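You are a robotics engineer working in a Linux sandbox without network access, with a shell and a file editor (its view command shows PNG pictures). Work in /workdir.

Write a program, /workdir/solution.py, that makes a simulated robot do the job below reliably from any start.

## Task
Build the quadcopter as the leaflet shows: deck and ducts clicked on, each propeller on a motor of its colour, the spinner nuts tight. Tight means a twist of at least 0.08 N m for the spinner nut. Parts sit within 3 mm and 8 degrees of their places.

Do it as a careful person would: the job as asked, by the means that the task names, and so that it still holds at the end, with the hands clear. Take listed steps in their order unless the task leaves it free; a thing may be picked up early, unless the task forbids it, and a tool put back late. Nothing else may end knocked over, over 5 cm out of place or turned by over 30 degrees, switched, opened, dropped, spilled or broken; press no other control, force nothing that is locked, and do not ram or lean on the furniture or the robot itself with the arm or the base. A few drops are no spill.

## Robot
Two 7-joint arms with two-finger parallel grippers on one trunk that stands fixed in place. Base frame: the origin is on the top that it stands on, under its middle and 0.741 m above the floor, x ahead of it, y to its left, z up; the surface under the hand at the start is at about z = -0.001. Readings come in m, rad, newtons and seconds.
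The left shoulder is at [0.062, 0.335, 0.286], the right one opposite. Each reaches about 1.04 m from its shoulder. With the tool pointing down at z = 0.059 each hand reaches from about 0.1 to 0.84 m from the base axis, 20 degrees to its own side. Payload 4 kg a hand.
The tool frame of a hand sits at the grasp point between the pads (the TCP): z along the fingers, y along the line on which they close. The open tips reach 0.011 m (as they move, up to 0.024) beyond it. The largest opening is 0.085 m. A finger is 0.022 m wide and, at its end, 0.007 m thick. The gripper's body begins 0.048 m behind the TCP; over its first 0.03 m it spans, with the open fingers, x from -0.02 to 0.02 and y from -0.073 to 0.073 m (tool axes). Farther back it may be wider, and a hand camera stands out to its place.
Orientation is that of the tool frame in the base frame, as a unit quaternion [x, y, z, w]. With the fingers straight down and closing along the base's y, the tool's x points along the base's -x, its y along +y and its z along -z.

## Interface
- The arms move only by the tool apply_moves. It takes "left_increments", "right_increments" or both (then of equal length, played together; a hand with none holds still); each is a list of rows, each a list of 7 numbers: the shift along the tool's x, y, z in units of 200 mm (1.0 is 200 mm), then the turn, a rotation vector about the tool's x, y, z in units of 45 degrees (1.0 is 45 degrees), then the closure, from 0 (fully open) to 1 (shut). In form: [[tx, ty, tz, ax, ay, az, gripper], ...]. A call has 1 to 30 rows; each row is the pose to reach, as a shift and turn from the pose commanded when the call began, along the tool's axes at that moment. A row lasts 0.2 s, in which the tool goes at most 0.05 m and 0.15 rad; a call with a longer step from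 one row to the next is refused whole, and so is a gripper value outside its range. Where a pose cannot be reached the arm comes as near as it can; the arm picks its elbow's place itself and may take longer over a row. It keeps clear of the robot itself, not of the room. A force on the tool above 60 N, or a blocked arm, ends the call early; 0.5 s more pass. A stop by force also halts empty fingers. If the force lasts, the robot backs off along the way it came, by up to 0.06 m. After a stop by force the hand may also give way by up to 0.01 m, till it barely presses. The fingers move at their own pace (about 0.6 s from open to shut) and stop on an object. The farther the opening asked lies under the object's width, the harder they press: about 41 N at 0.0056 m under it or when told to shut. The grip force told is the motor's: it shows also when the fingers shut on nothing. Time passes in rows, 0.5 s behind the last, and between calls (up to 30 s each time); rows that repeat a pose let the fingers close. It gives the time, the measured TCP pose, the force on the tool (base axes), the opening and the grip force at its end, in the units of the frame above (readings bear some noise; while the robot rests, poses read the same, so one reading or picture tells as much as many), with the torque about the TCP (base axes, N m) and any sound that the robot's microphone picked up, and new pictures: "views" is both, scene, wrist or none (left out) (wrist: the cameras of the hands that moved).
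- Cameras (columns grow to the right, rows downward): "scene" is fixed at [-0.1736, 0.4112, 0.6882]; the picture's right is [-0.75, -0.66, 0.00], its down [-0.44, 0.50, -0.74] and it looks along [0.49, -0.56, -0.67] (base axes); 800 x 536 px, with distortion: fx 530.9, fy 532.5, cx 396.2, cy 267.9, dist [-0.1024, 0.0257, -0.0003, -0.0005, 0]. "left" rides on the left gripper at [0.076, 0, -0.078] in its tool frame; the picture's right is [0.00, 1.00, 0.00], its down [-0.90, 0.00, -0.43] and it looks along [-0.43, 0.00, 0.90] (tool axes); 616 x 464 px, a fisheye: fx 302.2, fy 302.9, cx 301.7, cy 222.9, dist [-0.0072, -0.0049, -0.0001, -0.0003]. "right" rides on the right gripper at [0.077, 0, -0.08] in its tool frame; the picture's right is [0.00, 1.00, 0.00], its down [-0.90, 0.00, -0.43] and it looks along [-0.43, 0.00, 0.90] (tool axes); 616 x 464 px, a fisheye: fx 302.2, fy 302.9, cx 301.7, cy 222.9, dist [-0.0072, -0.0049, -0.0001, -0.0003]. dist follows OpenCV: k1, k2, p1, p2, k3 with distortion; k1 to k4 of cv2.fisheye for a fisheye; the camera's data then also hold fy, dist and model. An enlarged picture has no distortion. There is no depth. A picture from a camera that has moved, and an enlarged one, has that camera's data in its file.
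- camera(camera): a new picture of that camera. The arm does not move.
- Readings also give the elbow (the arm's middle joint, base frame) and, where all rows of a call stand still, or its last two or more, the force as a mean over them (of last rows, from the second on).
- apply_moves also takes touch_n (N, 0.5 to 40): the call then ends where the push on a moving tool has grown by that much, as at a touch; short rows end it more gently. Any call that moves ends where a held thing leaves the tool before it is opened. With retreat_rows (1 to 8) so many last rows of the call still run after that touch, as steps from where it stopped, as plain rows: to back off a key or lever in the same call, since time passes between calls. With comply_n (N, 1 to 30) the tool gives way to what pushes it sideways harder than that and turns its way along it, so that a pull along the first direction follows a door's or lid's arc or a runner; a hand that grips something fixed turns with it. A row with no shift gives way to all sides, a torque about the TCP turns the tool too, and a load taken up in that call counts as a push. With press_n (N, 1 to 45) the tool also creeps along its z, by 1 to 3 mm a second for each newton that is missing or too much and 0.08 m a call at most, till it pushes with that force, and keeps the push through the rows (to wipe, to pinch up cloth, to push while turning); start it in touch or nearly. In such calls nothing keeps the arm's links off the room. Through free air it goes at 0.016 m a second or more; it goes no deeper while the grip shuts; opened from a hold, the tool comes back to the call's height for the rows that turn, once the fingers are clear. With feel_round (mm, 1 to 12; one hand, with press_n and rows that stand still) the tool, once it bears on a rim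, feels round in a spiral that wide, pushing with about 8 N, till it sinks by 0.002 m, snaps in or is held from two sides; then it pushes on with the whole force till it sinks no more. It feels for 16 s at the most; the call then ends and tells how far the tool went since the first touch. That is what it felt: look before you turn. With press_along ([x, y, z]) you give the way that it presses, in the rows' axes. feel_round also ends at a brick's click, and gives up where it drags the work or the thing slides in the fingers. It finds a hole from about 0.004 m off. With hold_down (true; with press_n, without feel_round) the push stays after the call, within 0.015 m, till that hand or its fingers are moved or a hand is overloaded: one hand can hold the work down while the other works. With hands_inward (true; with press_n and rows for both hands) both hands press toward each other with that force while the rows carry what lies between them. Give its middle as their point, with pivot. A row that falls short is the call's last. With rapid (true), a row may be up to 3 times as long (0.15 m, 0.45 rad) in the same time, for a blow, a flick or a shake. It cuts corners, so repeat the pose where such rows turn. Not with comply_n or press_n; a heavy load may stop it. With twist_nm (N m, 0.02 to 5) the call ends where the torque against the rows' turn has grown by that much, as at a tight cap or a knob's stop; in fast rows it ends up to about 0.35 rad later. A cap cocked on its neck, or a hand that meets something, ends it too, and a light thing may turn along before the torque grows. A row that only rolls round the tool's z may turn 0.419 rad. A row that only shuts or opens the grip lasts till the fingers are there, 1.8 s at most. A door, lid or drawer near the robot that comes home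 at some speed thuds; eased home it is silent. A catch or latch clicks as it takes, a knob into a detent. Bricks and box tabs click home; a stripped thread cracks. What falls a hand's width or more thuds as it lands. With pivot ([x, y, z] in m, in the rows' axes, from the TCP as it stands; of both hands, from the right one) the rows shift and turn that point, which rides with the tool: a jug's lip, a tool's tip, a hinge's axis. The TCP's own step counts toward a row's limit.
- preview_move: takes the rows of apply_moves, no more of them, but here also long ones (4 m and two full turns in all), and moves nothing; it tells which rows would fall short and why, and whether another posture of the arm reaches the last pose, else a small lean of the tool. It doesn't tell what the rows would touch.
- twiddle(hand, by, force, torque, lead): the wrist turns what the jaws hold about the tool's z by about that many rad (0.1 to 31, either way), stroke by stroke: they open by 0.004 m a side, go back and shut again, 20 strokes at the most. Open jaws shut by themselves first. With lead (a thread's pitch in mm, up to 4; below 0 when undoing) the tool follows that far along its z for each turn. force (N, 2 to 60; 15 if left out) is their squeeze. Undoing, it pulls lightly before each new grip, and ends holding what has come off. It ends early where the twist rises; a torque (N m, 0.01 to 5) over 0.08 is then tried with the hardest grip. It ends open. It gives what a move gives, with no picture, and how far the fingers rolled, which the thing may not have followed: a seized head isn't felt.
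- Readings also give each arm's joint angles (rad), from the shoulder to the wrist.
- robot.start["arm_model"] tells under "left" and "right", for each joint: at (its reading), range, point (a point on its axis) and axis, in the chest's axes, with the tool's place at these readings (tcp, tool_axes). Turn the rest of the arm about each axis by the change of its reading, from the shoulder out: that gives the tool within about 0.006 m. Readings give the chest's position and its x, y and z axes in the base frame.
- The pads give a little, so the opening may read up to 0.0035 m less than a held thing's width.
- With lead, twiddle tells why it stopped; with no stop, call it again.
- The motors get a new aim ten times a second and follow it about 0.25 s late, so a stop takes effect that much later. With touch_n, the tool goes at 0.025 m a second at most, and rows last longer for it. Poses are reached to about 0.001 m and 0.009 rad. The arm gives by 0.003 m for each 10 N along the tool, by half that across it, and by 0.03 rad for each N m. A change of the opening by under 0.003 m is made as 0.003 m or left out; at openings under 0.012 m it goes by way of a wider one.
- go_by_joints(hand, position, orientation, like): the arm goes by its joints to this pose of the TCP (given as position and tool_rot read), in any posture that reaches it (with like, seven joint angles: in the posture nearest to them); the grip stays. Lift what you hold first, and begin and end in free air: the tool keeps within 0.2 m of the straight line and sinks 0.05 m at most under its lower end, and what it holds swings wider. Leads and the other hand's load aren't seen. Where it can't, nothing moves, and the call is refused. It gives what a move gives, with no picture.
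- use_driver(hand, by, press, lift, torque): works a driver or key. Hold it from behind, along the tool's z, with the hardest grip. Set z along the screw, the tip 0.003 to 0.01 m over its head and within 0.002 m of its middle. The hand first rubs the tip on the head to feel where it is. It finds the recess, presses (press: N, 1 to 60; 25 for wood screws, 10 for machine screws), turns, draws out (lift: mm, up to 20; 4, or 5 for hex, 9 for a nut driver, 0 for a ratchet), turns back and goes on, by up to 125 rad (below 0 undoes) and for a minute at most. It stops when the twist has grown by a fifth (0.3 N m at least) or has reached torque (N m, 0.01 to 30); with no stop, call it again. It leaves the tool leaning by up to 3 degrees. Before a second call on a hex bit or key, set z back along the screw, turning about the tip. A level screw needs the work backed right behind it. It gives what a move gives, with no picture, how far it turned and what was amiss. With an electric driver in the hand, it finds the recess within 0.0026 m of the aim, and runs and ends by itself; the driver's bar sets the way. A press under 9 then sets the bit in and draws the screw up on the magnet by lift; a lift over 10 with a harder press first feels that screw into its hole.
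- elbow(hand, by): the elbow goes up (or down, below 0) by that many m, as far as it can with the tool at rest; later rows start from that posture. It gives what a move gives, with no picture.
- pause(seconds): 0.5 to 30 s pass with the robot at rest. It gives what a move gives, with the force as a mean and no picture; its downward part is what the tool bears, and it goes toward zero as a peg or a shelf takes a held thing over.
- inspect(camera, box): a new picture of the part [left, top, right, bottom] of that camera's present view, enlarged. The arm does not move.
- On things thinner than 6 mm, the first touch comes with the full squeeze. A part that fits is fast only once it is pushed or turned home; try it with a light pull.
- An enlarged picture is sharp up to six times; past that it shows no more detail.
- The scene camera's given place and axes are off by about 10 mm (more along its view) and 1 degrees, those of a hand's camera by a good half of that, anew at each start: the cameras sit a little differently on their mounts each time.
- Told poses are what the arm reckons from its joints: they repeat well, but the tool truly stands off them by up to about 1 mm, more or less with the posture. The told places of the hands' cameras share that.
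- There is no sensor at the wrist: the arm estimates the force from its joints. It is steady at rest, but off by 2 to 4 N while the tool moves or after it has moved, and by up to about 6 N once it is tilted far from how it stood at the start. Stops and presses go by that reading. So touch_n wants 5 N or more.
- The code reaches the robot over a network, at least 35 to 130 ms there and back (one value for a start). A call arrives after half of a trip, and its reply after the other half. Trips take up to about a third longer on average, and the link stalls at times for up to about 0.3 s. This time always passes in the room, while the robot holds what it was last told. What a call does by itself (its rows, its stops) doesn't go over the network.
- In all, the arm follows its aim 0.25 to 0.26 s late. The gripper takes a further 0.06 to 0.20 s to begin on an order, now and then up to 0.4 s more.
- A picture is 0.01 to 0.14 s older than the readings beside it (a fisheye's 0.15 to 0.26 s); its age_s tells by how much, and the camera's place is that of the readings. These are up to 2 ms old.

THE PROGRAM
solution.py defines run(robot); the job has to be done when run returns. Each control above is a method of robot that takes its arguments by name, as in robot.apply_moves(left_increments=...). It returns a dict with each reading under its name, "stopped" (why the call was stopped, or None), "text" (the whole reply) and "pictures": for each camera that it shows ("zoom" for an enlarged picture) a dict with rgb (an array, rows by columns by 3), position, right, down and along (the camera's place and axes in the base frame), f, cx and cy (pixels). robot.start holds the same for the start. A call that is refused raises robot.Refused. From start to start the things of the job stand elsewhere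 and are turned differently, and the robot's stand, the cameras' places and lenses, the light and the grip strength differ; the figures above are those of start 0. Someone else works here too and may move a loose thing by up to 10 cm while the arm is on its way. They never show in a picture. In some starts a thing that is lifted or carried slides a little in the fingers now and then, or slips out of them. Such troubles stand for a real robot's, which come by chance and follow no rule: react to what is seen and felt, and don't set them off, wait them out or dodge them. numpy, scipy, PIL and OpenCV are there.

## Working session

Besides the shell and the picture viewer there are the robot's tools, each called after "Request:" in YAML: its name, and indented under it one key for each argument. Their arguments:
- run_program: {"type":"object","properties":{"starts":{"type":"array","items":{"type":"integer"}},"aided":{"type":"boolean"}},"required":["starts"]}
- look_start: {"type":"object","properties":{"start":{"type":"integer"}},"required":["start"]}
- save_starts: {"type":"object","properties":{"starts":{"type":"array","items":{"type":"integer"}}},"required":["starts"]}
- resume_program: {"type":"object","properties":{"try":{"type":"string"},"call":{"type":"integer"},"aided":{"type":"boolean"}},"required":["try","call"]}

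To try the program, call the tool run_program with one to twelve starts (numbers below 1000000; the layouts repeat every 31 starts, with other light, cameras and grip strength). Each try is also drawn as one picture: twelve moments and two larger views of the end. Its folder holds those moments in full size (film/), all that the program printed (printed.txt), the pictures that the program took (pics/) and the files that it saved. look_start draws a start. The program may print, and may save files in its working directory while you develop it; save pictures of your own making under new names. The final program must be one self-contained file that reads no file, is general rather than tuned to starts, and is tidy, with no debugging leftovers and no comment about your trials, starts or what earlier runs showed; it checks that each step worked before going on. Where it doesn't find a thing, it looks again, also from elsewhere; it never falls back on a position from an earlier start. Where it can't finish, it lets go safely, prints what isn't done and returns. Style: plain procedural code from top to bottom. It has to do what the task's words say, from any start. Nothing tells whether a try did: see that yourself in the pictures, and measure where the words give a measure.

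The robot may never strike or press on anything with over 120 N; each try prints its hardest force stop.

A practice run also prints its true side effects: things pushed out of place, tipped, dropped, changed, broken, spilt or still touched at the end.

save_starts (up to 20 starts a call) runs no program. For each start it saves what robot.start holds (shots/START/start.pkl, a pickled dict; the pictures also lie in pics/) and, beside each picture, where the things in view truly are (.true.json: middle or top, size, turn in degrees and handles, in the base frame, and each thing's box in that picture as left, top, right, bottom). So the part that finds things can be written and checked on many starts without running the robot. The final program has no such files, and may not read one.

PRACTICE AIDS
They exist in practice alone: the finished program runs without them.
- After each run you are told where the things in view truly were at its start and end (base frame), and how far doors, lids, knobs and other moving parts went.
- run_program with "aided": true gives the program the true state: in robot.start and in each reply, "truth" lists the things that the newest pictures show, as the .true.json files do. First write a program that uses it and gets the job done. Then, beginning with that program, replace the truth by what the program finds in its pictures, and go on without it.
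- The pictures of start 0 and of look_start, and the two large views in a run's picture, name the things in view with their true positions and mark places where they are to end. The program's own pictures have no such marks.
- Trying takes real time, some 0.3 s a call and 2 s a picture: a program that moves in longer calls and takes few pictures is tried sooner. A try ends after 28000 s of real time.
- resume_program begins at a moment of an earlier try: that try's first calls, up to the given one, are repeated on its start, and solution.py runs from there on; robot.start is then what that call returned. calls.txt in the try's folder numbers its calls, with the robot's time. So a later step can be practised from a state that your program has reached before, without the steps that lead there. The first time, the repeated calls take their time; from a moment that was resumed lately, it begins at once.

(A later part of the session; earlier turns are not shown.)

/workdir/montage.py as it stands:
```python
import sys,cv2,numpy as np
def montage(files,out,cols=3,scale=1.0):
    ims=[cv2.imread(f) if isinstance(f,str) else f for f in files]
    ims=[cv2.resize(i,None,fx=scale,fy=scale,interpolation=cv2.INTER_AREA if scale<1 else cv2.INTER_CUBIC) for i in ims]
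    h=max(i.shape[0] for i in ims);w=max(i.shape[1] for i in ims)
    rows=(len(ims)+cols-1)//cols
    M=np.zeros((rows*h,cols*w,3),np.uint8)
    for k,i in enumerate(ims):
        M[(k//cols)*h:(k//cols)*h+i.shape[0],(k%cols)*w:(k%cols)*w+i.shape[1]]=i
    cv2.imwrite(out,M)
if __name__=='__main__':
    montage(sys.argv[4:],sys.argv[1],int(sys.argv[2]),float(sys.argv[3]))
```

```bash
cd /workdir && cat src/h_plan.py src/i_work.py src/j_main.py
```

```text
# ---------------------------------------------------------------- choosing a grasp

def tips_on(grip, approach, floors):
    """Where the finger tips go, in the part's axes, so that the pads cover most of the faces; and how much they cover.

    A floor is a direction and the level along it that both corners of the tips have to stay above.
    """
    across, edge = np.cross(grip["axis"], Z), np.cross(grip["axis"], approach)
    ticks, shares = np.arange(-16, 16.1, 0.4), np.linspace(-0.8, 0.8, 5)
    tips = (grip["centre"] + ticks[:, None, None] * across + ticks[:, None] * Z).reshape(-1, 3)
    for up, level in floors:
        tips = tips[tips @ up - 11 * abs(edge @ up) >= level - 0.05]
    if not len(tips):
        return None, 0.0
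    spots = grip["centre"] + (shares[:, None, None] * grip["span"][0] * across + shares[:, None] * grip["span"][1] * Z).reshape(-1, 3)
    depth, aside = (tips[:, None] - spots) @ approach, np.abs((tips[:, None] - spots) @ edge)
    cover = np.clip(np.minimum(depth, 11 - aside) / 2 + 0.25, 0, 1).mean(1)
    best = np.argmax(cover - 0.01 * np.abs((tips - grip["centre"]) @ edge) + 0.002 * np.minimum(depth.min(1), 3))
    return tips[best], cover[best]


def holds(name, source, target, seating):
    """The ways to hold a part that is to go from one pose to another, as the tool's poses in the part's axes."""
    facts, found = KINDS[name], []
    for grip, angle in itertools.product(facts["grips"], range(-180, 180, 10)):
        approach = turn(grip["axis"] * angle * DEG)[:3, :3] @ -Z
        leans = [angle_between(approach, -pose[2, :3]) / DEG for pose in (source, target)]
        level = abs(source[2, :3] @ grip["axis"]) < 0.6 and abs(target[2, :3] @ grip["axis"]) < 0.2
        if not level or leans[0] > 62 or leans[1] > (facts["slant"] if seating else 60) + 2:
            continue
        floors = [(source[2, :3], world["table"] + 1.2 - source[2, 3] + abs(source[2, :3] @ grip["axis"]) * (grip["width"] / 2 + 11))]
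        if not seating:
            floors.append((target[2, :3], world["table"] + (1.2 if leans[1] < 5 else -0.5) - target[2, 3]))
        if seating or grip["ledge"]:
            floors.append((Z, grip["floor"]))
        tips, cover = tips_on(grip, approach, floors)
        for side in (-1, 1) if cover > 0.3 else ():
            tool = shift(*tips - tip_reach(grip["width"]) * approach)
            tool[:3, :3] = np.array([np.cross(side * grip["axis"], approach), side * grip["axis"], approach]).T
            under = sum(max(0.0, -pose[2, :3] @ tool[:3, 0] - 0.55) for pose in (source, target))
            cost = sum(leans) / 20 + 3 * (1 - cover) + 10 * under + 0.12 * (grip["width"] - facts["grips"][0]["width"])
            found.append({"tool": tool, "width": grip["width"], "cost": cost})
    return sorted(found, key=lambda hold: hold["cost"])


def strain(hand, thing, pose, hold, opening):
    """How awkward it is to have the open hand round a part at a pose, and to come there; None if it cannot be done."""
    tool = pose @ hold["tool"]
    joints = clear_posture(hand, shift(0, 0, 2) @ tool, opening, ignore=[thing])
    if joints is None or any(clear_posture(hand, away, opening, ignore=[thing], berth=3) is None
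                             for away in (tool @ shift(0, 0, -45), shift(0, 0, 45) @ tool)):
        return None
    return 0.3 * abs(joints[6]) + 0.5 * abs(joints[4]) + 1.5 * max(0.0, abs(joints[3] - 1.6) - 0.6)


def ways_to_pick(thing, target, seating):
    """Every hand and hold with which a part can be picked up so as to end turned like the target, the best first."""
    source = at_rest(thing["kind"], thing["pose"], world["table"])
    source, ways = thing["pose"] if source is None else source, []
    for hold, hand in itertools.product(holds(thing["kind"], source, target, seating), HANDS):
        for play in (16, 8) if world["arms"][hand]["calibrated"] else ():
            cost = strain(hand, thing, source, hold, hold["width"] + play)
            if cost is not None:
                failures = sum(tried == hand and gap(tool, hold["tool"])[1] < 0.1 for tried, tool in thing["failures"])
                cost += hold["cost"] + 0.5 * world["arms"][hand]["parked"] + 4 / play + failures
                ways.append({**hold, "hand": hand, "opening": hold["width"] + play, "cost": cost})
                break
    return sorted(ways, key=lambda way: way["cost"])


def plan_seating(thing, seat):
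    """The best way to take a part straight to its seat on the frame, or None."""
    frame, count, plans = things_of("frame")[0], KINDS[thing["kind"]]["symmetry"], []
    for way in ways_to_pick(thing, frame["pose"] @ seat, True):
        if plans and way["cost"] > min(plan["cost"] for plan in plans):
            break
        for k in range(count):
            target = seat @ turn(Z * 2 * PI * k / count)
            cost = strain(way["hand"], thing, frame["pose"] @ target, way, way["width"] + 8)
            if cost is not None:
                outward = (target @ way["tool"])[:2, 0] @ seat[:2, 3] / 100
                plans.append({**way, "target": target, "cost": way["cost"] + cost + 0.7 + outward})
    return min(plans, key=lambda plan: plan["cost"], default=None)


def fixed_distance(points):
    """The distance to everything that stays where it is."""
    return np.min([room_distance(points)] + [distance_to(model, pose, points) for model, pose, _ in world["fixtures"]], axis=0)


def reaches_of(points):
    return np.array([np.linalg.norm((points - shoulder_of(hand))[:, :2], axis=1) for hand in HANDS])


def motors_at(pose):
    return apply(pose, [(x, y, 0) for x, y, _ in MOTORS])


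def in_the_way(name, pose):
    """The loose parts that lie where such a part is to go; a nut also needs room for the fingers."""
    found = []
    for thing in things_of(None, "loose"):
        points = apply(thing["pose"], KINDS[thing["kind"]]["model"]["edges"][::3, :3]) * [1, 1, 0] + (pose[2, 3] + 10) * Z
        room = np.linalg.norm((points - pose[:3, 3])[:, :2], axis=1).min() - KINDS[name]["radius"]
        if name == "frame" and room < 30:
            room = distance_to(KINDS[name]["model"], pose, points).min() - 8
        if thing["kind"] != "frame" and room < (24 if thing["kind"] == "nut" and name in ("frame", "duct") else 3):
            found.append(thing)
    return found


def building_sites():
    """Poses of the frame in which a hand can work and turn over every seat; those that take the least moving first."""
    here = things_of("frame")[0]["pose"]
    poses = [here] + [shift(x, y, world["table"]) @ turn(Z * (yaw_of(here) + k * PI / 8))
                      for x in range(220, 520, 20) for y in range(-700, 200, 20) for k in range(-4, 4)]
    seats = np.vstack([np.vstack([motors_at(pose), pose[:3, 3]]) for pose in poses])
    reaches = reaches_of(seats)
    spare = np.min([np.minimum(reaches - 275, 705 - reaches).max(0), reaches.min(0) - 180, fixed_distance(seats + 8 * Z) - 44,
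                    fixed_distance(seats + 138 * Z) - 112], axis=0).reshape(-1, 5).min(1)
    if spare[0] > 0:
        return [here]
    poses = sorted((pose for pose, room in zip(poses, spare) if room > 6), key=lambda pose: gap(pose, here)[0])[:400]
    return sorted(poses, key=lambda pose: len(in_the_way("frame", pose)) + gap(pose, here)[0] / 150 + gap(pose, here)[1])


def free_spots(thing, hands):
    """Bare places on the table, in reach of the hands, with room for a part and the fingers; the handiest first."""
    spots = np.array([(x, y, world["table"]) for x in range(100, 660, 15) for y in range(-760, 420, 15)], float)
    room = np.minimum(fixed_distance(spots + 8 * Z), spots @ world["room"]["axes"][:, 0] - world["room"]["front"] - 60)
    for other in things_of(None, "loose"):
        if other is not thing:
            room = np.minimum(room, distance_to(KINDS[other["kind"]]["model"], other["pose"], spots + 10 * Z))
    for motor in motors_at(world["site"]):
        room = np.minimum(room, np.linalg.norm(spots - motor, axis=1) - 68)
    room -= KINDS[thing["kind"]]["radius"]
    ease = np.minimum(reaches_of(spots) - 280, 690 - reaches_of(spots))
    merit = np.minimum(room, 45) + 0.2 * np.clip(ease, -40, 100).sum(0) + 0.2 * np.minimum(fixed_distance(spots + 110 * Z), 130)
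    chosen = []
    for k in np.argsort(0.04 * np.linalg.norm(spots - middle_of(thing), axis=1) - merit):
        reached = any(ease[HANDS.index(hand), k] > 0 for hand in hands)
        if room[k] > 10 and reached and all(np.linalg.norm(spots[k] - spot) > 55 for spot in chosen):
            chosen.append(spots[k])
    return chosen[:16]


def plan_setting(thing, ways, targets):
    """The ways to set a part down on the table at any of the targets, the best first."""
    costs = [(way, target, strain(way["hand"], thing, shift(0, 0, 1) @ target, way, way["width"] + 12))
             for way in ways for target in targets]
    plans = [{**way, "target": target, "cost": way["cost"] + cost} for way, target, cost in costs if cost is not None]
    return sorted(plans, key=lambda plan: plan["cost"])


def plan_shift(thing, rest, suits, ways=None):
    """A way to set a part down at a bare place, lying as rest says, in a pose for which suits is true; or None."""
    ways = ways or ways_to_pick(thing, shift(0, 0, world["table"]) @ rest, False)[:5]
    for spot in free_spots(thing, {way["hand"] for way in ways}):
        targets = [shift(*spot) @ turn(Z * (yaw_of(thing["pose"] @ inverse(rest)) + k * PI / 6)) @ rest for k in range(12)]
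        for plan in plan_setting(thing, ways, targets)[:4]:
            before, thing["pose"] = thing["pose"], plan["target"]
            good, thing["pose"] = suits(thing), before
            if good:
                return plan
    return None


def can_stand_up(thing):
    return bool(ways_to_pick(thing, shift(0, 0, world["table"]), False))


def plan_handier(thing, suits):
    """A way to stand a part upright where suits is true, or else to lay it down where that can be done."""
    plan = plan_shift(thing, HERE, suits)
    for rest in KINDS[thing["kind"]]["rests"]:
        if plan is None and abs(rest[2, 2]) < 0.5:
            plan = plan_shift(thing, rest, can_stand_up)
    return plan


# ---------------------------------------------------------------- handling

def holding(hand):
    """Whether the fingers still stand on the part that they took."""
    arm = world["arms"][hand]
    return opening_of(hand) > 1 and abs(opening_of(hand) - arm["width"] + 1) < 3.2 and reading(hand, "grasp_force") > 8


def let_go(hand, state, play=10.0, back=45.0):
    """Opens the fingers and draws them back; state is what has become of the part."""
    arm = world["arms"][hand]
    thing, held = arm["load"]
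    move_thing(thing, tool_pose(hand) @ held)
    thing["state"], arm["load"] = state, None
    set_opening(hand, min(85.5, arm["width"] + play))
    if back:
        glide(hand, tool_pose(hand) @ shift(0, 0, -back), step=6)


def pick(thing, plan):
    """Takes a part up as planned; False if it has moved or did not come along."""
    hand, hold, planned = plan["hand"], plan["tool"], thing["pose"]
    arm = world["arms"][hand]
    thing["failures"].append((hand, hold))
    if not park(other_hand(hand)):
        return False
    set_opening(hand, plan["opening"])
    if not travel(hand, planned @ hold @ shift(0, 0, -45)):
        return False
    for reach in (12, 3):
        if not sight(hand, thing, reach):
            thing["state"] = "lost"
            return False
        if strain(hand, thing, thing["pose"], plan, plan["opening"]) is None:
            return False
        if not arrive(hand, thing["pose"] @ hold @ shift(0, 0, -22)):
            return False
    grasp = thing["pose"] @ hold
    glide(hand, grasp, step=2.0, touch_n=7)
    if gap(tool_pose(hand), grasp)[0] > 2:
        glide(hand, grasp @ shift(0, 0, -45), step=6)
        return False
    set_opening(hand, plan["width"] - 7)
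    thing["state"] = "held"
    arm.update(load=(thing, shift(*(inverse(tool_pose(hand)) @ grasp)[:3, 3] * [1, 0, 1]) @ inverse(hold)), width=plan["width"])
    if not holding(hand):
        let_go(hand, "loose", plan["opening"] - plan["width"])
        return False
    glide(hand, shift(0, 0, 14) @ grasp, step=3)
    glide(hand, shift(0, 0, 45) @ grasp, step=10)
    if not holding(hand):
        let_go(hand, "lost", back=0)
        return False
    thing["failures"].clear()
    return True


def set_down(hand, target):
    """Sets the held part down on the table."""
    arm = world["arms"][hand]
    target = shift(0, 0, arm["table"] - world["table"]) @ target
    if not travel(hand, shift(0, 0, 30) @ target @ inverse(arm["load"][1])) or not holding(hand):
        return False
    sight_load(hand)
    tool = target @ inverse(arm["load"][1])
    corners = apply(tool, [(x, 0, tip_reach(arm["width"])) for x in (-11, 11)])
    tool = shift(0, 0, max(0.3, arm["table"] + 0.7 - corners[:, 2].min())) @ tool
    glide(hand, shift(0, 0, 8) @ tool, step=6)
    glide(hand, tool, step=1.2, touch_n=7)
    let_go(hand, "loose", 14)
    return True


def height_over(hand, seat):
    """How far the held part is above its seat."""
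    return (inverse(things_of("frame")[0]["pose"] @ seat) @ tool_pose(hand) @ world["arms"][hand]["load"][1])[2, 3]


def insert(hand, seat):
    """Brings the held part over its seat, lines it up by sight and lowers it till it bears."""
    arm, frame = world["arms"][hand], things_of("frame")[0]
    lead = KINDS[arm["load"][0]["kind"]]["lead"]

    def aim(height):
        return frame["pose"] @ shift(0, 0, height) @ seat @ inverse(arm["load"][1])

    if frame["state"] == "lost" or not travel(hand, aim(45)):
        return False
    for reach in (10, 3):
        if not (holding(hand) and sight_load(hand)):
            return False
        if not sight(hand, frame, reach):
            frame["state"] = "lost"
            return False
        if clear_posture(hand, aim(6), opening_of(hand)) is None or not arrive(hand, aim(lead + 2 + reach / 3)):
            return False
    send(hand, [aim(height) for height in np.arange(lead + 2, -1.1, -1.0)], touch_n=12)
    if height_over(hand, seat) > 2.2 and holding(hand):
        send(hand, [arm["aim"]] * 2, press_n=12, feel_round=2, press_along=(-arm["aim"][2, :3]).tolist())
    return True


def press_home(hand, thing):
    """Presses with the finger tips on a part that lies on its seat, harder and harder, till it snaps in."""
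    arm, (opening, level) = world["arms"][hand], KINDS[thing["kind"]]["press"]
    tools = [thing["pose"] @ shift(0, 0, level + tip_reach(opening) + 3) @ pointing(k * PI / 2) for k in range(4)]
    tools = [tool for tool in tools if clear_posture(hand, tool, opening) is not None]
    if not tools:
        return False
    tool = min(tools, key=lambda pose: gap(pose, tool_pose(hand))[1])
    set_opening(hand, opening)
    if not (travel(hand, shift(0, 0, 40) @ tool) and arrive(hand, tool)):
        return False
    world["snapped"] = False
    glide(hand, shift(0, 0, -6) @ tool, step=1.5, touch_n=7)
    for force in (18, 27, 36, 45):
        if not world["snapped"]:
            send(hand, [arm["aim"]] * 6, press_n=force)
    for height in (6, 20, 45):
        glide(hand, shift(0, 0, height) @ tool, step=8)
    return world["snapped"]


def tighten(hand):
    """Screws the held nut down till the twist has risen to half as much again as is asked."""
    reply = {"stopped": None}
    for _ in range(5):
        if not reply["stopped"]:
            reply = note(world["robot"].twiddle(hand=hand, by=14, lead=1.0, torque=0.12))
    track_aim(hand)
    return "torque asked" in (reply["stopped"] or "")



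# ---------------------------------------------------------------- building

def put_away(hand):
    """Frees a hand: what it holds goes back on the table, and what has slipped out is noted as lost."""
    arm = world["arms"][hand]
    for _ in range(2):
        if arm["load"] and holding(hand):
            thing, held = arm["load"]
            glide(hand, shift(0, 0, 25) @ tool_pose(hand), step=6)
            rest = min(KINDS[thing["kind"]]["rests"], key=lambda rest: angle_between(rest[2, :3], thing["source"][2, :3]) + rest[2, 3] / 99)
            way = {"hand": hand, "tool": inverse(held), "width": arm["width"], "cost": 0.0}
            plan = None if thing["kind"] == "frame" else plan_shift(thing, rest, bool, [way])
            set_down(hand, plan["target"] if plan else thing["source"])
    if arm["load"] and holding(hand):
        glide(hand, shift(0, 0, arm["table"] - middle_of(arm["load"][0])[2]) @ tool_pose(hand), step=4, touch_n=6)
    if arm["load"]:
        let_go(hand, "lost", back=45 * holding(hand))


def relocate(thing, plan):
    """Takes a part to another place on the table."""
    if plan is None:
        return False
    done = pick(thing, plan) and set_down(plan["hand"], plan["target"])
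    put_away(plan["hand"])
    return done


def clear_away(thing):
    return relocate(thing, plan_handier(thing, can_stand_up))


def settle_frame():
    """Sees to it that the frame stands where all its seats can be worked on; False while that is not yet so."""
    frame = things_of("frame")[0]
    world["site"] = frame["pose"]
    sites = [] if things_of(None, "seated") else building_sites()
    if not sites or sites[0] is frame["pose"]:
        return True
    ways = ways_to_pick(frame, frame["pose"], False)[:6]
    for site in sites[:40]:
        blockers = in_the_way("frame", site)
        plans = plan_setting(frame, ways, [site])
        if ways and (blockers or plans):
            world["site"] = site
            clear_away(blockers[0]) if blockers else relocate(frame, plans[0])
            return False
    return True


def check_seat(hand, thing, seat):
    """Measures a part that has been let go on the frame, and notes it as seated if it sits in its place."""
    frame, model = things_of("frame")[0], KINDS[thing["kind"]]["model"]
    thing["state"] = "loose"
    sight(hand, frame, 8)
    thing["pose"] = place = frame["pose"] @ seat
    spread = (0.3, 0.3, 2, 0.3, 0.3, 5) if thing["kind"] == "nut" else (1, 1, 2, 3, 3, 5)
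    found = fit(model, place, [portrait(hand, model, place, 8)], spread, others=neighbours(thing), reaches=(2, 1.5, 0.9, 0.55, 0.35))
    if agrees(found):
        thing["pose"] = found["pose"]
    elif not sight(hand, thing, 10):
        thing["state"] = "lost"
    distance, angle = gap(thing["pose"], place)
    if thing["state"] == "loose" and distance < 2.5 and angle < 6 * DEG:
        thing.update(state="seated", on_frame=seat, pose=place)
    return thing["state"] == "seated"


def mount(thing, plan):
    """Picks a part up, sets it into its seat, makes it fast if it is to be, and checks it."""
    hand, seat, name = plan["hand"], plan["target"], thing["kind"]
    if not pick(thing, plan):
        return False
    entry = shift(0, 0, THREAD if name == "nut" else 0) @ seat
    inserted = insert(hand, entry)
    if not inserted and holding(hand):
        find_lost()
        inserted = insert(hand, entry)
    if not inserted:
        put_away(hand)
        return False
    fast = name != "nut" or tighten(hand)
    let_go(hand, "loose")
    if check_seat(hand, thing, seat) and KINDS[name]["press"]:
        fast = any(press_home(hand, thing) for _ in range(3)) and check_seat(hand, thing, seat)
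    if not fast and thing["state"] == "seated":
        thing["state"] = "loose"
    return thing["state"] == "seated"


def advance(jobs):
    """Does the next thing that brings one of a step's jobs on; a job that is done leaves the list."""
    if things_of(None, "lost"):
        find_lost()
    frame = things_of("frame")[0]
    if frame["state"] == "lost" or not settle_frame():
        return
    jobs.sort(key=lambda job: (1, 0, 2)[min(2, len(in_the_way(job[0], frame["pose"] @ job[1])))])
    name, seat = jobs[0]
    blockers = sorted(in_the_way(name, frame["pose"] @ seat), key=lambda thing: thing["kind"] == name)
    if (len(blockers) > 1 or blockers and blockers[0]["kind"] != name) and clear_away(blockers[0]):
        return
    parts = [thing for thing in blockers if thing["kind"] == name] or things_of(name, "loose")
    plans = [(thing, plan_seating(thing, seat)) for thing in parts]
    plans = sorted((entry for entry in plans if entry[1]), key=lambda entry: entry[1]["cost"])
    if plans:
        if mount(*plans[0]):
            jobs.pop(0)
        return
    for thing in sorted(parts, key=lambda thing: len(thing["failures"]) - can_stand_up(thing)):
        plan = plan_handier(thing, lambda moved: plan_seating(moved, seat))
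        if plan:
            relocate(thing, plan)
            return
    for thing in parts:
        near = [other for other in things_of(None, "loose") if other is not thing and other["kind"] != "frame"
                and distance_to(KINDS[other["kind"]]["model"], other["pose"], middle_of(thing)[None])[0] < 70]
        if any(clear_away(other) for other in near):
            return


def build():
    """Works through the leaflet's steps; returns the titles of the parts that are not on."""
    steps = [list(step) for step in STEPS]
    survey()
    for jobs in steps if any(arm["calibrated"] for arm in world["arms"].values()) else ():
        for _ in range(8 + 7 * len(jobs)):
            if jobs:
                advance(jobs)
        if jobs:
            break
    return [KINDS[name]["title"] for jobs in steps for name, _ in jobs]


def run(robot):
    set_up(robot)
    missing = build()
    for hand in sorted(HANDS, key=lambda hand: world["arms"][hand]["parked"]):
        park(hand)
    print("Not fitted: " + ", ".join(missing) + "." if missing else "The quadcopter is built.")
```

```bash
cd /workdir && cat dev/dbg.py off.py build.py lg.sh; ls runs | tail -20
```

```text
import time as _time, pickle as _pickle, traceback as _tb
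np.set_printoptions(suppress=True, precision=2, linewidth=170)
_D = dict(n=0, depth=0, calls=0, truth=[], t0=_time.time(), last=None)
_NAMES = {'orange propeller': 'orange', 'small camera': 'camera', 'quadcopter frame': 'frame', 'spinner nut': 'nut', 'flight battery': 'battery',
          'flight board': 'board', 'propeller duct': 'duct', 'battery deck': 'deck', 'green propeller': 'green'}
def _p(*a):
    with open('log.txt', 'a') as f: f.write('  ' * _D['depth'] + ' '.join(str(x) for x in a) + '\n')
def _ps(p): return f"{p[:3,3]} yaw {yaw_of(p)/DEG:.1f} tilt {np.degrees(np.arccos(np.clip(p[2,2],-1,1))):.1f}"
def _fmt(a):
    if isinstance(a, np.ndarray): return _ps(a) if a.shape == (4, 4) else str(a)[:80]
    if isinstance(a, dict):
        if 'kind' in a and 'pose' in a: return f"<{a['kind']} {a.get('state')} {_fmt(a['pose'])}>"
        if 'hand' in a and 'cost' in a: return f"<plan {a['hand']} w{a['width']} o{a['opening']} cost {a['cost']:.2f} hold {_ps(a['tool'])} target {_ps(a['target']) if 'target' in a else ''}>"
        return '{..}'
    if callable(a): return 'fn'
    return str(a)[:80]
def _overlay(v, items, text=''):
    im = (255 * (v['rgb'][:, :, ::-1] / 255.) ** 0.7).astype(np.uint8).copy()
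    for m, p, o in items:
        P, N = contours(m, p, v, o)
        for u in project(v, P): cv2.circle(im, (int(u[0] * 8), int(u[1] * 8)), 9, (255, 0, 255), -1, cv2.LINE_AA, 3)
    cv2.putText(im, text, (5, 20), 0, 0.6, (0, 0, 0), 3); cv2.putText(im, text, (5, 20), 0, 0.6, (255, 255, 255), 1)
    return im
_fit = fit
def fit(model, pose, views, spread, axes=HERE, others=(), **k):
    r = _fit(model, pose, views, spread, axes, others, **k); r['_dbg'] = (model, views, others, pose); return r
_agrees = agrees
def agrees(found, *a, **k):
    ok = _agrees(found, *a, **k)
    if '_dbg' in found and found is not _D['last']:
        _D['last'] = found; _D['n'] += 1
        model, views, others, first = found['_dbg']
        name = next((n for n in KINDS if KINDS[n]['model'] is model), 'frame+')
        text = f"{_D['n']} {name} e{found['edges']:.2f} c{found['colours']:.2f} {'ok' if ok else 'NO'}"
        _p('fit', text, _ps(found['pose']), 'moved', found['pose'][:3, 3] - first[:3, 3])
        cv2.imwrite(f"f{_D['n']:03d}.jpg", _overlay(views[-1], [(model, found['pose'], others)], text), [1, 85])
    return ok
def _wrap(name):
    f = globals()[name]
    def g(*a, **k):
        t = _time.time()
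        _p(f"> {name}", *[_fmt(x) for x in a], *[f"{n}={_fmt(x)}" for n, x in k.items()], f"[call {_D['calls']} t {world['readings'].get('time_s')}]")
        _D['depth'] += 1
        try: r = f(*a, **k)
        finally: _D['depth'] -= 1
        extra = ''
        if name == 'sight_load' and r: extra = 'held ' + _ps(world['arms'][a[0]]['load'][1])
        _p(f"< {name}", _fmt(r), extra, f"({_time.time()-t:.1f}s)")
        return r
    globals()[name] = g
for _n in 'calibrate pick set_down insert plan_seating plan_shift sight_load let_go travel adopt press_home tighten check_seat survey find look_round fit_part clear_away steady_frame'.split():
    if _n in globals(): _wrap(_n)
class _Robot:
    def __init__(s, r): s.r = r; s.start = r.start; s.Refused = r.Refused
    def __getattr__(s, n):
        def g(**k):
            try: r = getattr(s.r, n)(**k)
            except s.Refused as e: _p('REFUSED', n, e); raise
            _D['calls'] += 1
            if r.get('truth'): _D['truth'] = r['truth']
            extra = [l for l in r['text'].split('\n') if l and not l.startswith(('time_s', 'left_', 'right_', 'chest', 'truth', 'left joints', 'right joints'))]
            opts = {a: b for a, b in k.items() if 'increments' not in a}
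            if n not in ('inspect', 'camera') and (extra or r['stopped'] or opts):
                h = k.get('hand') or ('left' if 'left_increments' in k else 'right')
                _p(f"#{_D['calls']} {n} {opts if n!='go_by_joints' else ''} pos", 1000 * np.array(r.get(h + '_position', [0])), 'F', r.get(h + '_wrist_force'), 'M', r.get(h + '_moment'), 'open', r.get(h + '_opening'), r.get(h + '_grasp_force'), 'STOP' if r['stopped'] else '', extra)
            return r
        return g
def _save_world(name):
    for t in world['things']: t.pop('view', None)
    _pickle.dump({k: v for k, v in world.items() if k not in ('robot', 'views')}, open(name, 'wb'))
def _snap(hand, name, centre=None, radius=110):
    v = close_up(hand, middle_of(things_of('frame')[0]) if centre is None else centre, radius)
    cv2.imwrite(name + '.jpg', _overlay(v, [], name), [1, 88])
def _truth_pose(t, table=None):
    k = _NAMES[t['name']]; c = 1000 * np.array(t['centre']); foot = 1000 * t['foot_top_z'][0]
    p = shift(c[0], c[1], foot) @ turn(Z * t['yaw'] * DEG)
    if k == 'nut' and t['tilt'] > 45: p = p @ KINDS['nut']['rests'][0]
    if k == 'camera': p = p @ shift(0, 5.5, 0)
    return k, p
def _load_world(robot, path):
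    world.clear(); world.update(_pickle.load(open(path, 'rb'))); world['robot'] = robot; world['views'] = []
    note(robot.start)
_D['zooms'] = []
_recognise = recognise
def recognise(view, thing, spot):
    t = _time.time(); r = _recognise(view, thing, spot); _p('recognise', view['hand'], thing['kind'], spot, r, f'{_time.time()-t:.1f}s')
    _D['zooms'].append((thing['kind'], spot, r, {k: v for k, v in view.items() if k != 'masks'}))
    return r
for _n in 'look_at reconsider sweep mount relocate put_away find_lost building_sites'.split(): _wrap(_n)
def _report():
    _p('TIME', world['readings'].get('time_s'), 'calls', _D['calls'], 'real', round(_time.time() - _D['t0']))
    for t in world['things']: _p('THING', t['kind'], t['state'], _ps(t['pose']) if t['pose'] is not None else '')
    for h, a in world['arms'].items(): _p('ARM', h, a['calibrated'], a['error'][:3, 3], 1000 * rotvec_of(a['error']), round(a['table'], 2))
    if world['room']: _p('ROOM', {k: round(float(v)) for k, v in world['room'].items() if np.ndim(v) == 0}, yaw_of(world['room']['axes']) / DEG)
def _map(name):
    R = world['room']; im = np.zeros((*CELLS.shape[:2], 3), np.uint8); best = np.full(CELLS.shape[:2], 1e9)
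    for v in world['views']:
        d = np.where(v['seen'], np.linalg.norm((CELLS - v['pose'][:3, 3])[..., :2], axis=2), 1e9); m = d < best; best[m] = d[m]
        im[m] = sample(v['rgb'], v['pixels'])[m][:, ::-1]
    im = cv2.resize(im, None, fx=2, fy=2)
    def line(mask, col):
        cv2.drawContours(im, cv2.findContours(cv2.resize(mask.astype(np.uint8), None, fx=2, fy=2, interpolation=0), cv2.RETR_LIST, 1)[0], -1, col, 1)
    line(R['inside'], (255, 255, 0)); line(R['clutter'] == 0, (0, 0, 255))
    P = lambda p: tuple(int(x) for x in (2 * (p - CELLS[0, 0]) / CELL)[1::-1])
    for t in things_of(None, 'loose', 'seated'): cv2.circle(im, P(middle_of(t)), int(KINDS[t['kind']]['radius'] / 2) + 2, (0, 255, 0), 1)
    for v in world['views']: cv2.drawMarker(im, P(v['pose'][:3, 3]), (255, 255, 255) if v['hand'] == 'right' else (255, 0, 255), 0, 8)
    im = im[::-1, ::-1][30:560, 40:].copy(); cv2.putText(im, name + ' ' + ' '.join(t['kind'] for t in things_of(None, 'lost')), (5, 20), 0, 0.6, (255, 255, 255), 1)
    cv2.imwrite(name + '.png', im); return im
_run = run
def run(robot):
    try: _run(_Robot(robot))
    except Exception: _p(_tb.format_exc()); raise
    finally:
        _report(); _map('map_end')
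_survey = survey
def survey():
    _survey(); _report(); _map('map'); _save_world('world.pkl')
    _pickle.dump(dict(views=[{k: v for k, v in w.items() if k not in ('masks', 'pixels', 'weight')} for w in world['views']], zooms=_D['zooms'][:0]), open('survey.pkl', 'wb'))
_advance = advance
def advance(jobs):
    _p('==== ADVANCE', [j[0] for j in jobs], 'call', _D['calls']); _advance(jobs)
_check_seat = check_seat
def check_seat(hand, thing, seat):
    r = _check_seat(hand, thing, seat)
    if _D['last']: _p('SEAT', thing['kind'], r, _ps(inverse(things_of('frame')[0]['pose'] @ seat) @ _D['last']['pose']))
    return r
import pickle,glob,json,sys,time
exec(''.join(open(f).read() for f in sorted(glob.glob('/workdir/src/*.py'))))
class FakeRobot:
    class Refused(Exception):pass
    def __init__(s,n): s.start=pickle.load(open(f'/workdir/shots/{n}/start.pkl','rb'))
NAMES = {'orange propeller': 'orange', 'small camera': 'camera', 'quadcopter frame': 'frame', 'spinner nut': 'nut', 'flight battery': 'battery',
          'flight board': 'board', 'propeller duct': 'duct', 'battery deck': 'deck', 'green propeller': 'green'}
np.set_printoptions(suppress=True, precision=2, linewidth=170)
def truth_pose(t):
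    k = NAMES[t['name']]; c = 1000 * np.array(t['centre']); foot = 1000 * t['foot_top_z'][0]
    p = shift(c[0], c[1], foot) @ turn(Z * t['yaw'] * DEG)
    if k == 'nut' and t['tilt'] > 45: p = p @ KINDS['nut']['rests'][0]
    if k == 'camera': p = p @ shift(0, 5.5, 0)
    return k, p
def truth(n):
    out={}
    for f in glob.glob(f'/workdir/shots/{n}/pics/*.true.json'):
        for t in json.load(open(f))['things']: out[(t['name'],tuple(t['centre']))]=t
    return list(out.values())
def ps(p): return f"{p[:3,3]} yaw {yaw_of(p)/DEG:.1f} tilt {np.degrees(np.arccos(np.clip(p[2,2],-1,1))):.1f}"
import sys,glob
s=''.join(open(f).read() for f in sorted(glob.glob('/workdir/src/*.py')))
for d in sys.argv[1:]: s+='\n\n'+open(f'/workdir/dev/{d}.py').read()
open('/workdir/solution.py','w').write(s)
compile(s,'solution.py','exec');print(len(s.splitlines()),'lines')
#!/bin/bash
# usage: lg.sh [run-dir-pattern]
d=$(ls -d /workdir/runs/*$1* | tail -1); echo $d
grep -v "[<>] travel.*\(True\|call\)\|> plan_\|adopt\|go_by\|let_go\|> sight_load" $d/log.txt | sed 's/apply_moves //; s/M \[[^]]*\] //; s/; the commanded pose.*//; s/the force on the tool changed by as much as was asked/touch/; s/  */ /g'
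006_start2
008_start2
009_start2
010_start2
011_start33
012_start33
013_start33
014_start33
015_start3
015_start5
015_start7
016_start3
016_start5
016_start7
017_start0
017_start1
017_start2
017_start3
017_start5
017_start7
```

```bash
cd /workdir && grep -n "STOP" runs/017_start2/log.txt | grep -v "touch_n\|twiddle" | cut -c1-330 | head -20; grep -n "stops so far" runs/017_start2/log.txt | head -2 | cut -c1-500
```

```text
5:    #6 apply_moves {} pos [ 358.2 -176.6  316.7] F [-1.7, -1.7, 0.5] M [0.15, -0.26, 0.13] open 0.0852 0.0 STOP ['the right upper arm leant on something, up to 60 N', 'hardest press of base, trunk or arm so far: 60 N', 'stops so far: 1', 'stopped in row 4 (right hand): the arm was blocked (upper arm on something outside); the 
461:      #191 apply_moves {} pos [ 126.6 -193.1   83. ] F [0.1, -0.9, 0.0] M [0.11, 0.25, -0.06] open 0.0452 0.2 STOP ['hardest press of base, trunk or arm so far: 60 N', 'stops so far: 1', 'stopped in row 6 (left hand): the held thing left the tool; the commanded pose is now the measured one']
545:      #228 apply_moves {} pos [431.1 -73.3  30.6] F [0.1, -1.9, -1.1] M [0.36, 0.23, -0.22] open 0.0076 0.0 STOP ['hardest press of base, trunk or arm so far: 60 N', 'stops so far: 1', 'stopped in row 4 (left hand): the held thing left the tool; the commanded pose is now the measured one']
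619:    #262 apply_moves {} pos [ 373.9 -135.4   44.4] F [-1.1, -1.1, -0.4] M [0.15, -0.17, -0.09] open 0.0344 0.0 STOP ['hardest press of base, trunk or arm so far: 60 N', 'stops so far: 1', 'stopped in row 3 (right hand): the held thing left the tool; the commanded pose is now the measured one']
705:    #301 apply_moves {} pos [367.7  -0.4  32.7] F [0.5, -0.5, 2.5] M [0.26, 0.02, -0.05] open 0.036 0.9 STOP ['hardest press of base, trunk or arm so far: 60 N', 'stops so far: 1', 'stopped in row 3 (left hand): the held thing left the tool; the commanded pose is now the measured one']
773:    #336 apply_moves {} pos [268.2  -4.6  33. ] F [-0.6, -2.4, 1.1] M [0.39, 0.01, -0.08] open 0.0356 0.4 STOP ['hardest press of base, trunk or arm so far: 60 N', 'stops so far: 1', 'stopped in row 3 (left hand): the held thing left the tool; the commanded pose is now the measured one']
838:    #370 apply_moves {} pos [ 276.6 -140.4   33.1] F [-0.8, -0.5, 1.1] M [0.17, -0.11, -0.05] open 0.0364 0.1 STOP ['hardest press of base, trunk or arm so far: 60 N', 'stops so far: 1', 'stopped in row 3 (right hand): the held thing left the tool; the commanded pose is now the measured one']
5:    #6 apply_moves {} pos [ 358.2 -176.6  316.7] F [-1.7, -1.7, 0.5] M [0.15, -0.26, 0.13] open 0.0852 0.0 STOP ['the right upper arm leant on something, up to 60 N', 'hardest press of base, trunk or arm so far: 60 N', 'stops so far: 1', 'stopped in row 4 (right hand): the arm was blocked (upper arm on something outside); the commanded pose is now the measured one']
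8:    #7 apply_moves {} pos [ 330.3 -159.7  320. ] F [-0.9, -1.1, 1.9] M [0.23, -0.16, 0.09] open 0.0852 0.0  ['the right upper arm leant on something, up to 10 N', 'hardest press of base, trunk or arm so far: 60 N', 'stops so far: 1']
```

```bash
cd /workdir && for s in 0 2; do grep -n "fit [0-9]* \(orange\|green\)" runs/017_start$s/log.txt | cut -c1-170 | tail -42; echo; done
```

```text
35:      fit 8 orange e0.89 c0.97 ok [ 526.16 -286.97   13.75] yaw 98.9 tilt 0.1 moved [-0.87  0.17 -2.35]
37:      fit 9 orange e0.89 c0.91 ok [ 401.74 -306.15   13.24] yaw 98.9 tilt 0.2 moved [-0.16  0.09 -2.86]
39:      fit 10 green e0.92 c1.00 ok [ 484.62 -293.14   12.89] yaw 98.8 tilt 0.3 moved [ 0.82 -0.75 -3.21]
41:      fit 11 green e0.92 c1.00 ok [ 442.97 -299.49   12.3 ] yaw 98.9 tilt 0.2 moved [ 0.43  0.48 -3.8 ]
138:    fit 36 orange e0.89 c0.97 ok [ 527.75 -288.4    15.14] yaw 98.7 tilt 0.0 moved [-0.    0.    0.02]
140:    fit 37 orange e0.88 c0.91 ok [ 403.05 -307.33   15.14] yaw 98.7 tilt 0.0 moved [ 0.   -0.    0.02]
142:    fit 38 green e0.92 c1.00 ok [ 486.18 -294.6    15.13] yaw 98.7 tilt 0.0 moved [-0.   -0.    0.01]
144:    fit 39 green e0.92 c1.00 ok [ 444.62 -300.89   15.11] yaw 98.7 tilt 0.0 moved [-0.01 -0.   -0.01]
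673:    fit 131 orange e0.86 c0.45 ok [ 401.85 -307.55   15.07] yaw 98.9 tilt 0.0 moved [ 0.   -0.23  0.12]
674:    fit 132 orange e0.88 c0.46 ok [ 402.23 -307.62   15.03] yaw 98.9 tilt 0.0 moved [ 0.37 -0.07  0.07]
681:      fit 133 orange e0.79 c0.45 ok [ 209.64 -182.19   72.62] yaw 85.9 tilt 0.4 moved [0.1  0.44 0.03]
685:      fit 135 orange e0.85 c0.46 ok [ 209.58 -183.59   48.07] yaw 86.4 tilt 0.2 moved [-0.   -0.15  0.04]
694:    fit 138 orange e0.86 c0.52 ok [ 209.63 -183.96   27.91] yaw 86.4 tilt 1.4 moved [ 0.23 -0.58  1.16]
709:    fit 139 green e0.84 c0.38 ok [ 444.46 -301.3    15.19] yaw 98.9 tilt 0.0 moved [-0.15 -0.41  0.07]
710:    fit 140 green e0.85 c0.38 ok [ 444.45 -301.49   15.22] yaw 98.9 tilt 0.0 moved [-0.01 -0.19  0.1 ]
720:      fit 141 green e0.80 c1.00 ok [ 345.12 -191.97   71.47] yaw -93.7 tilt 0.2 moved [-0.02 -0.39  0.  ]
724:      fit 143 green e0.82 c1.00 ok [ 344.61 -192.16   48.79] yaw -93.7 tilt 0.3 moved [0.   0.06 0.08]
733:    fit 146 green e0.82 c0.97 ok [ 344.67 -191.     27.63] yaw -93.8 tilt 0.2 moved [-0.1   0.43  0.66]
747:    fit 147 orange e0.80 c0.50 ok [ 527.34 -288.37   15.14] yaw 98.9 tilt 0.0 moved [-0.42  0.03  0.02]
748:    fit 148 orange e0.82 c0.48 ok [ 527.36 -288.18   15.23] yaw 98.9 tilt 0.0 moved [0.02 0.18 0.11]
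755:      fit 149 orange e0.61 c0.45 NO [350.94 -92.01  71.99] yaw 88.1 tilt 2.3 moved [0.09 0.67 0.17]
766:      fit 150 orange e0.59 c0.43 NO [351.   -91.87  72.07] yaw 87.8 tilt 3.3 moved [ 0.05 -0.24  0.32]

23:      fit 3 orange e0.92 c1.00 ok [ 297.67 -267.55    9.29] yaw 91.8 tilt 0.5 moved [-0.49 -1.47 -6.81]
35:      fit 6 orange e0.92 c0.95 ok [ 421.51 -262.91   12.29] yaw 92.2 tilt 0.0 moved [-1.84 -0.5  -3.81]
37:      fit 7 green e0.90 c1.00 ok [ 379.35 -264.31   11.82] yaw 92.2 tilt 0.2 moved [-0.45 -0.6  -4.28]
39:      fit 8 green e0.88 c0.95 ok [ 337.09 -265.71   11.2 ] yaw 92.2 tilt 0.1 moved [-1.16  0.55 -4.9 ]
152:    fit 35 orange e0.92 c1.00 ok [ 296.92 -266.72    9.98] yaw 91.8 tilt 0.0 moved [-0.01  0.01 -0.  ]
154:    fit 36 orange e0.93 c0.95 ok [ 422.69 -262.02   10.01] yaw 91.9 tilt 0.0 moved [0.01 0.01 0.03]
156:    fit 37 green e0.89 c1.00 ok [ 380.55 -263.29    9.99] yaw 91.9 tilt 0.0 moved [-0.01  0.01  0.01]
158:    fit 38 green e0.88 c0.95 ok [ 338.54 -264.57    9.97] yaw 91.8 tilt 0.0 moved [-0.01 -0.   -0.01]
862:    fit 132 orange e0.84 c1.00 ok [ 422.16 -262.18    9.92] yaw 91.8 tilt 0.0 moved [-0.53 -0.16 -0.06]
864:    fit 133 orange e0.85 c1.00 ok [ 422.42 -262.35   10.08] yaw 91.8 tilt 0.0 moved [ 0.26 -0.17  0.1 ]
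879:      fit 134 orange e0.79 c0.36 ok [ 375.87 -135.5    66.56] yaw -176.8 tilt 0.5 moved [ 0.06 -0.07  0.06]
884:      fit 136 orange e0.79 c0.36 ok [ 376.68 -135.59   43.8 ] yaw -176.7 tilt 0.2 moved [-0.07 -0.02  0.08]
896:    fit 139 orange e0.80 c0.80 ok [ 375.81 -135.63   22.18] yaw -176.7 tilt 0.4 moved [-0.3   0.01  0.18]
911:    fit 140 green e0.88 c1.00 ok [ 380.7  -263.7     9.93] yaw 91.9 tilt 0.0 moved [ 0.16 -0.41 -0.05]
913:    fit 141 green e0.87 c1.00 ok [ 380.41 -263.7     9.98] yaw 91.8 tilt 0.0 moved [-0.3 -0.   0. ]
925:      fit 142 green e0.81 c0.73 ok [368.72  -0.02  66.8 ] yaw -176.7 tilt 0.7 moved [0.32 0.04 0.01]
930:      fit 144 green e0.80 c0.73 ok [368.32   0.39  43.93] yaw -176.6 tilt 0.1 moved [-0.07  0.02  0.03]
942:    fit 147 green e0.87 c0.99 ok [367.59   0.06  21.85] yaw -176.6 tilt 0.4 moved [-0.3  -0.    0.16]
958:    fit 148 orange e0.79 c0.45 ok [ 296.31 -265.63   10.23] yaw 92.1 tilt 0.0 moved [-0.61  1.1   0.11]
960:    fit 149 orange e0.80 c0.47 ok [ 296.27 -265.55   10.28] yaw 92.0 tilt 0.0 moved [-0.05  0.07  0.15]
972:      fit 150 orange e0.78 c0.51 ok [268.7   -5.35  65.75] yaw -177.1 tilt 0.4 moved [ 0.3  -0.04  0.05]
977:      fit 152 orange e0.74 c0.54 ok [268.24  -5.83  44.27] yaw -176.6 tilt 0.2 moved [0.08 0.01 0.08]
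989:    fit 155 orange e0.82 c0.90 ok [268.77  -5.63  22.56] yaw -176.6 tilt 0.5 moved [ 0.44 -0.35  0.62]
1002:    fit 156 green e0.84 c0.50 ok [ 338.33 -264.23   10.22] yaw 92.0 tilt 0.0 moved [-0.21  0.34  0.09]
1004:    fit 157 green e0.84 c0.50 ok [ 338.09 -264.09   10.3 ] yaw 92.0 tilt 0.0 moved [-0.24  0.13  0.17]
1016:      fit 158 green e0.46 c0.65 NO [ 275.4  -141.42   65.15] yaw -176.3 tilt 2.9 moved [ 0.54 -0.13  0.62]
1028:      fit 159 green e0.41 c0.41 NO [ 275.41 -140.96   66.99] yaw -176.5 tilt 0.5 moved [-0.72 -0.17 -0.35]
```

```bash
cd /workdir && head -12 runs/017_start2/log.txt | cut -c1-400; head -12 runs/017_start2/calls.txt | cut -c1-200; ls runs/017_start2 | grep -v "^f[0-9]"; ls runs/017_start2/film; python3 montage.py tmp/m.png 3 0.75 runs/017_start2/f157.jpg runs/017_start2/f158.jpg runs/017_start2/f159.jpg runs/017_start0/f148.jpg runs/017_start0/f149.jpg runs/017_start0/f133.jpg
```

```text
> survey [call 0 t 0.0]
  > travel left [349.93 400.11 340.  ] yaw 17.2 tilt 180.0 [call 2 t 2.7]
  < travel True  (4.0s)
  > travel right [ 330.07 -159.89  320.  ] yaw 60.0 tilt 158.0 [call 4 t 10.5]
    #6 apply_moves {} pos [ 358.2 -176.6  316.7] F [-1.7, -1.7, 0.5] M [0.15, -0.26, 0.13] open 0.0852 0.0 STOP ['the right upper arm leant on something, up to 60 N', 'hardest press of base, trunk or arm so far: 60 N', 'stops so far: 1', 'stopped in row 4 (right hand): the arm was blocked (upper arm on something outside); the commanded pose is now the measured one']
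  < travel False  (4.2s)
  > travel right [ 330.07 -159.89  320.  ] yaw 0.0 tilt 158.0 [call 6 t 19.3]
    #7 apply_moves {} pos [ 330.3 -159.7  320. ] F [-0.9, -1.1, 1.9] M [0.23, -0.16, 0.09] open 0.0852 0.0  ['the right upper arm leant on something, up to 10 N', 'hardest press of base, trunk or arm so far: 60 N', 'stops so far: 1']
  < travel True  (1.0s)
  > travel right [ 330.07 -159.89  320.  ] yaw -70.0 tilt 158.0 [call 8 t 21.4]
    #9 apply_moves {} pos [ 329.3 -160.1  320. ] F [-2.7, -2.0, 1.8] M [0.55, -0.36, 0.1] open 0.0852 0.0  ['hardest press of base, trunk or arm so far: 60 N', 'stops so far: 1']
  < travel True  (1.6s)
1 1.1 s apply_moves
2 2.7 s apply_moves
3 9.3 s apply_moves
4 10.5 s apply_moves
5 17.2 s apply_moves
6 19.3 s apply_moves
7 21.4 s apply_moves
8 21.5 s camera
9 24.9 s apply_moves
10 25.1 s camera
11 29.9 s apply_moves
12 30.8 s apply_moves
calls.txt
film
film.png
log.txt
map.png
map_end.png
pics
printed.txt
solution.py
survey.pkl
world.pkl
00_0s.png
01_30s.png
02_67s.png
03_91s.png
04_129s.png
05_166s.png
06_242s.png
07_301s.png
08_378s.png
09_470s.png
10_651s.png
11_746s.png
```

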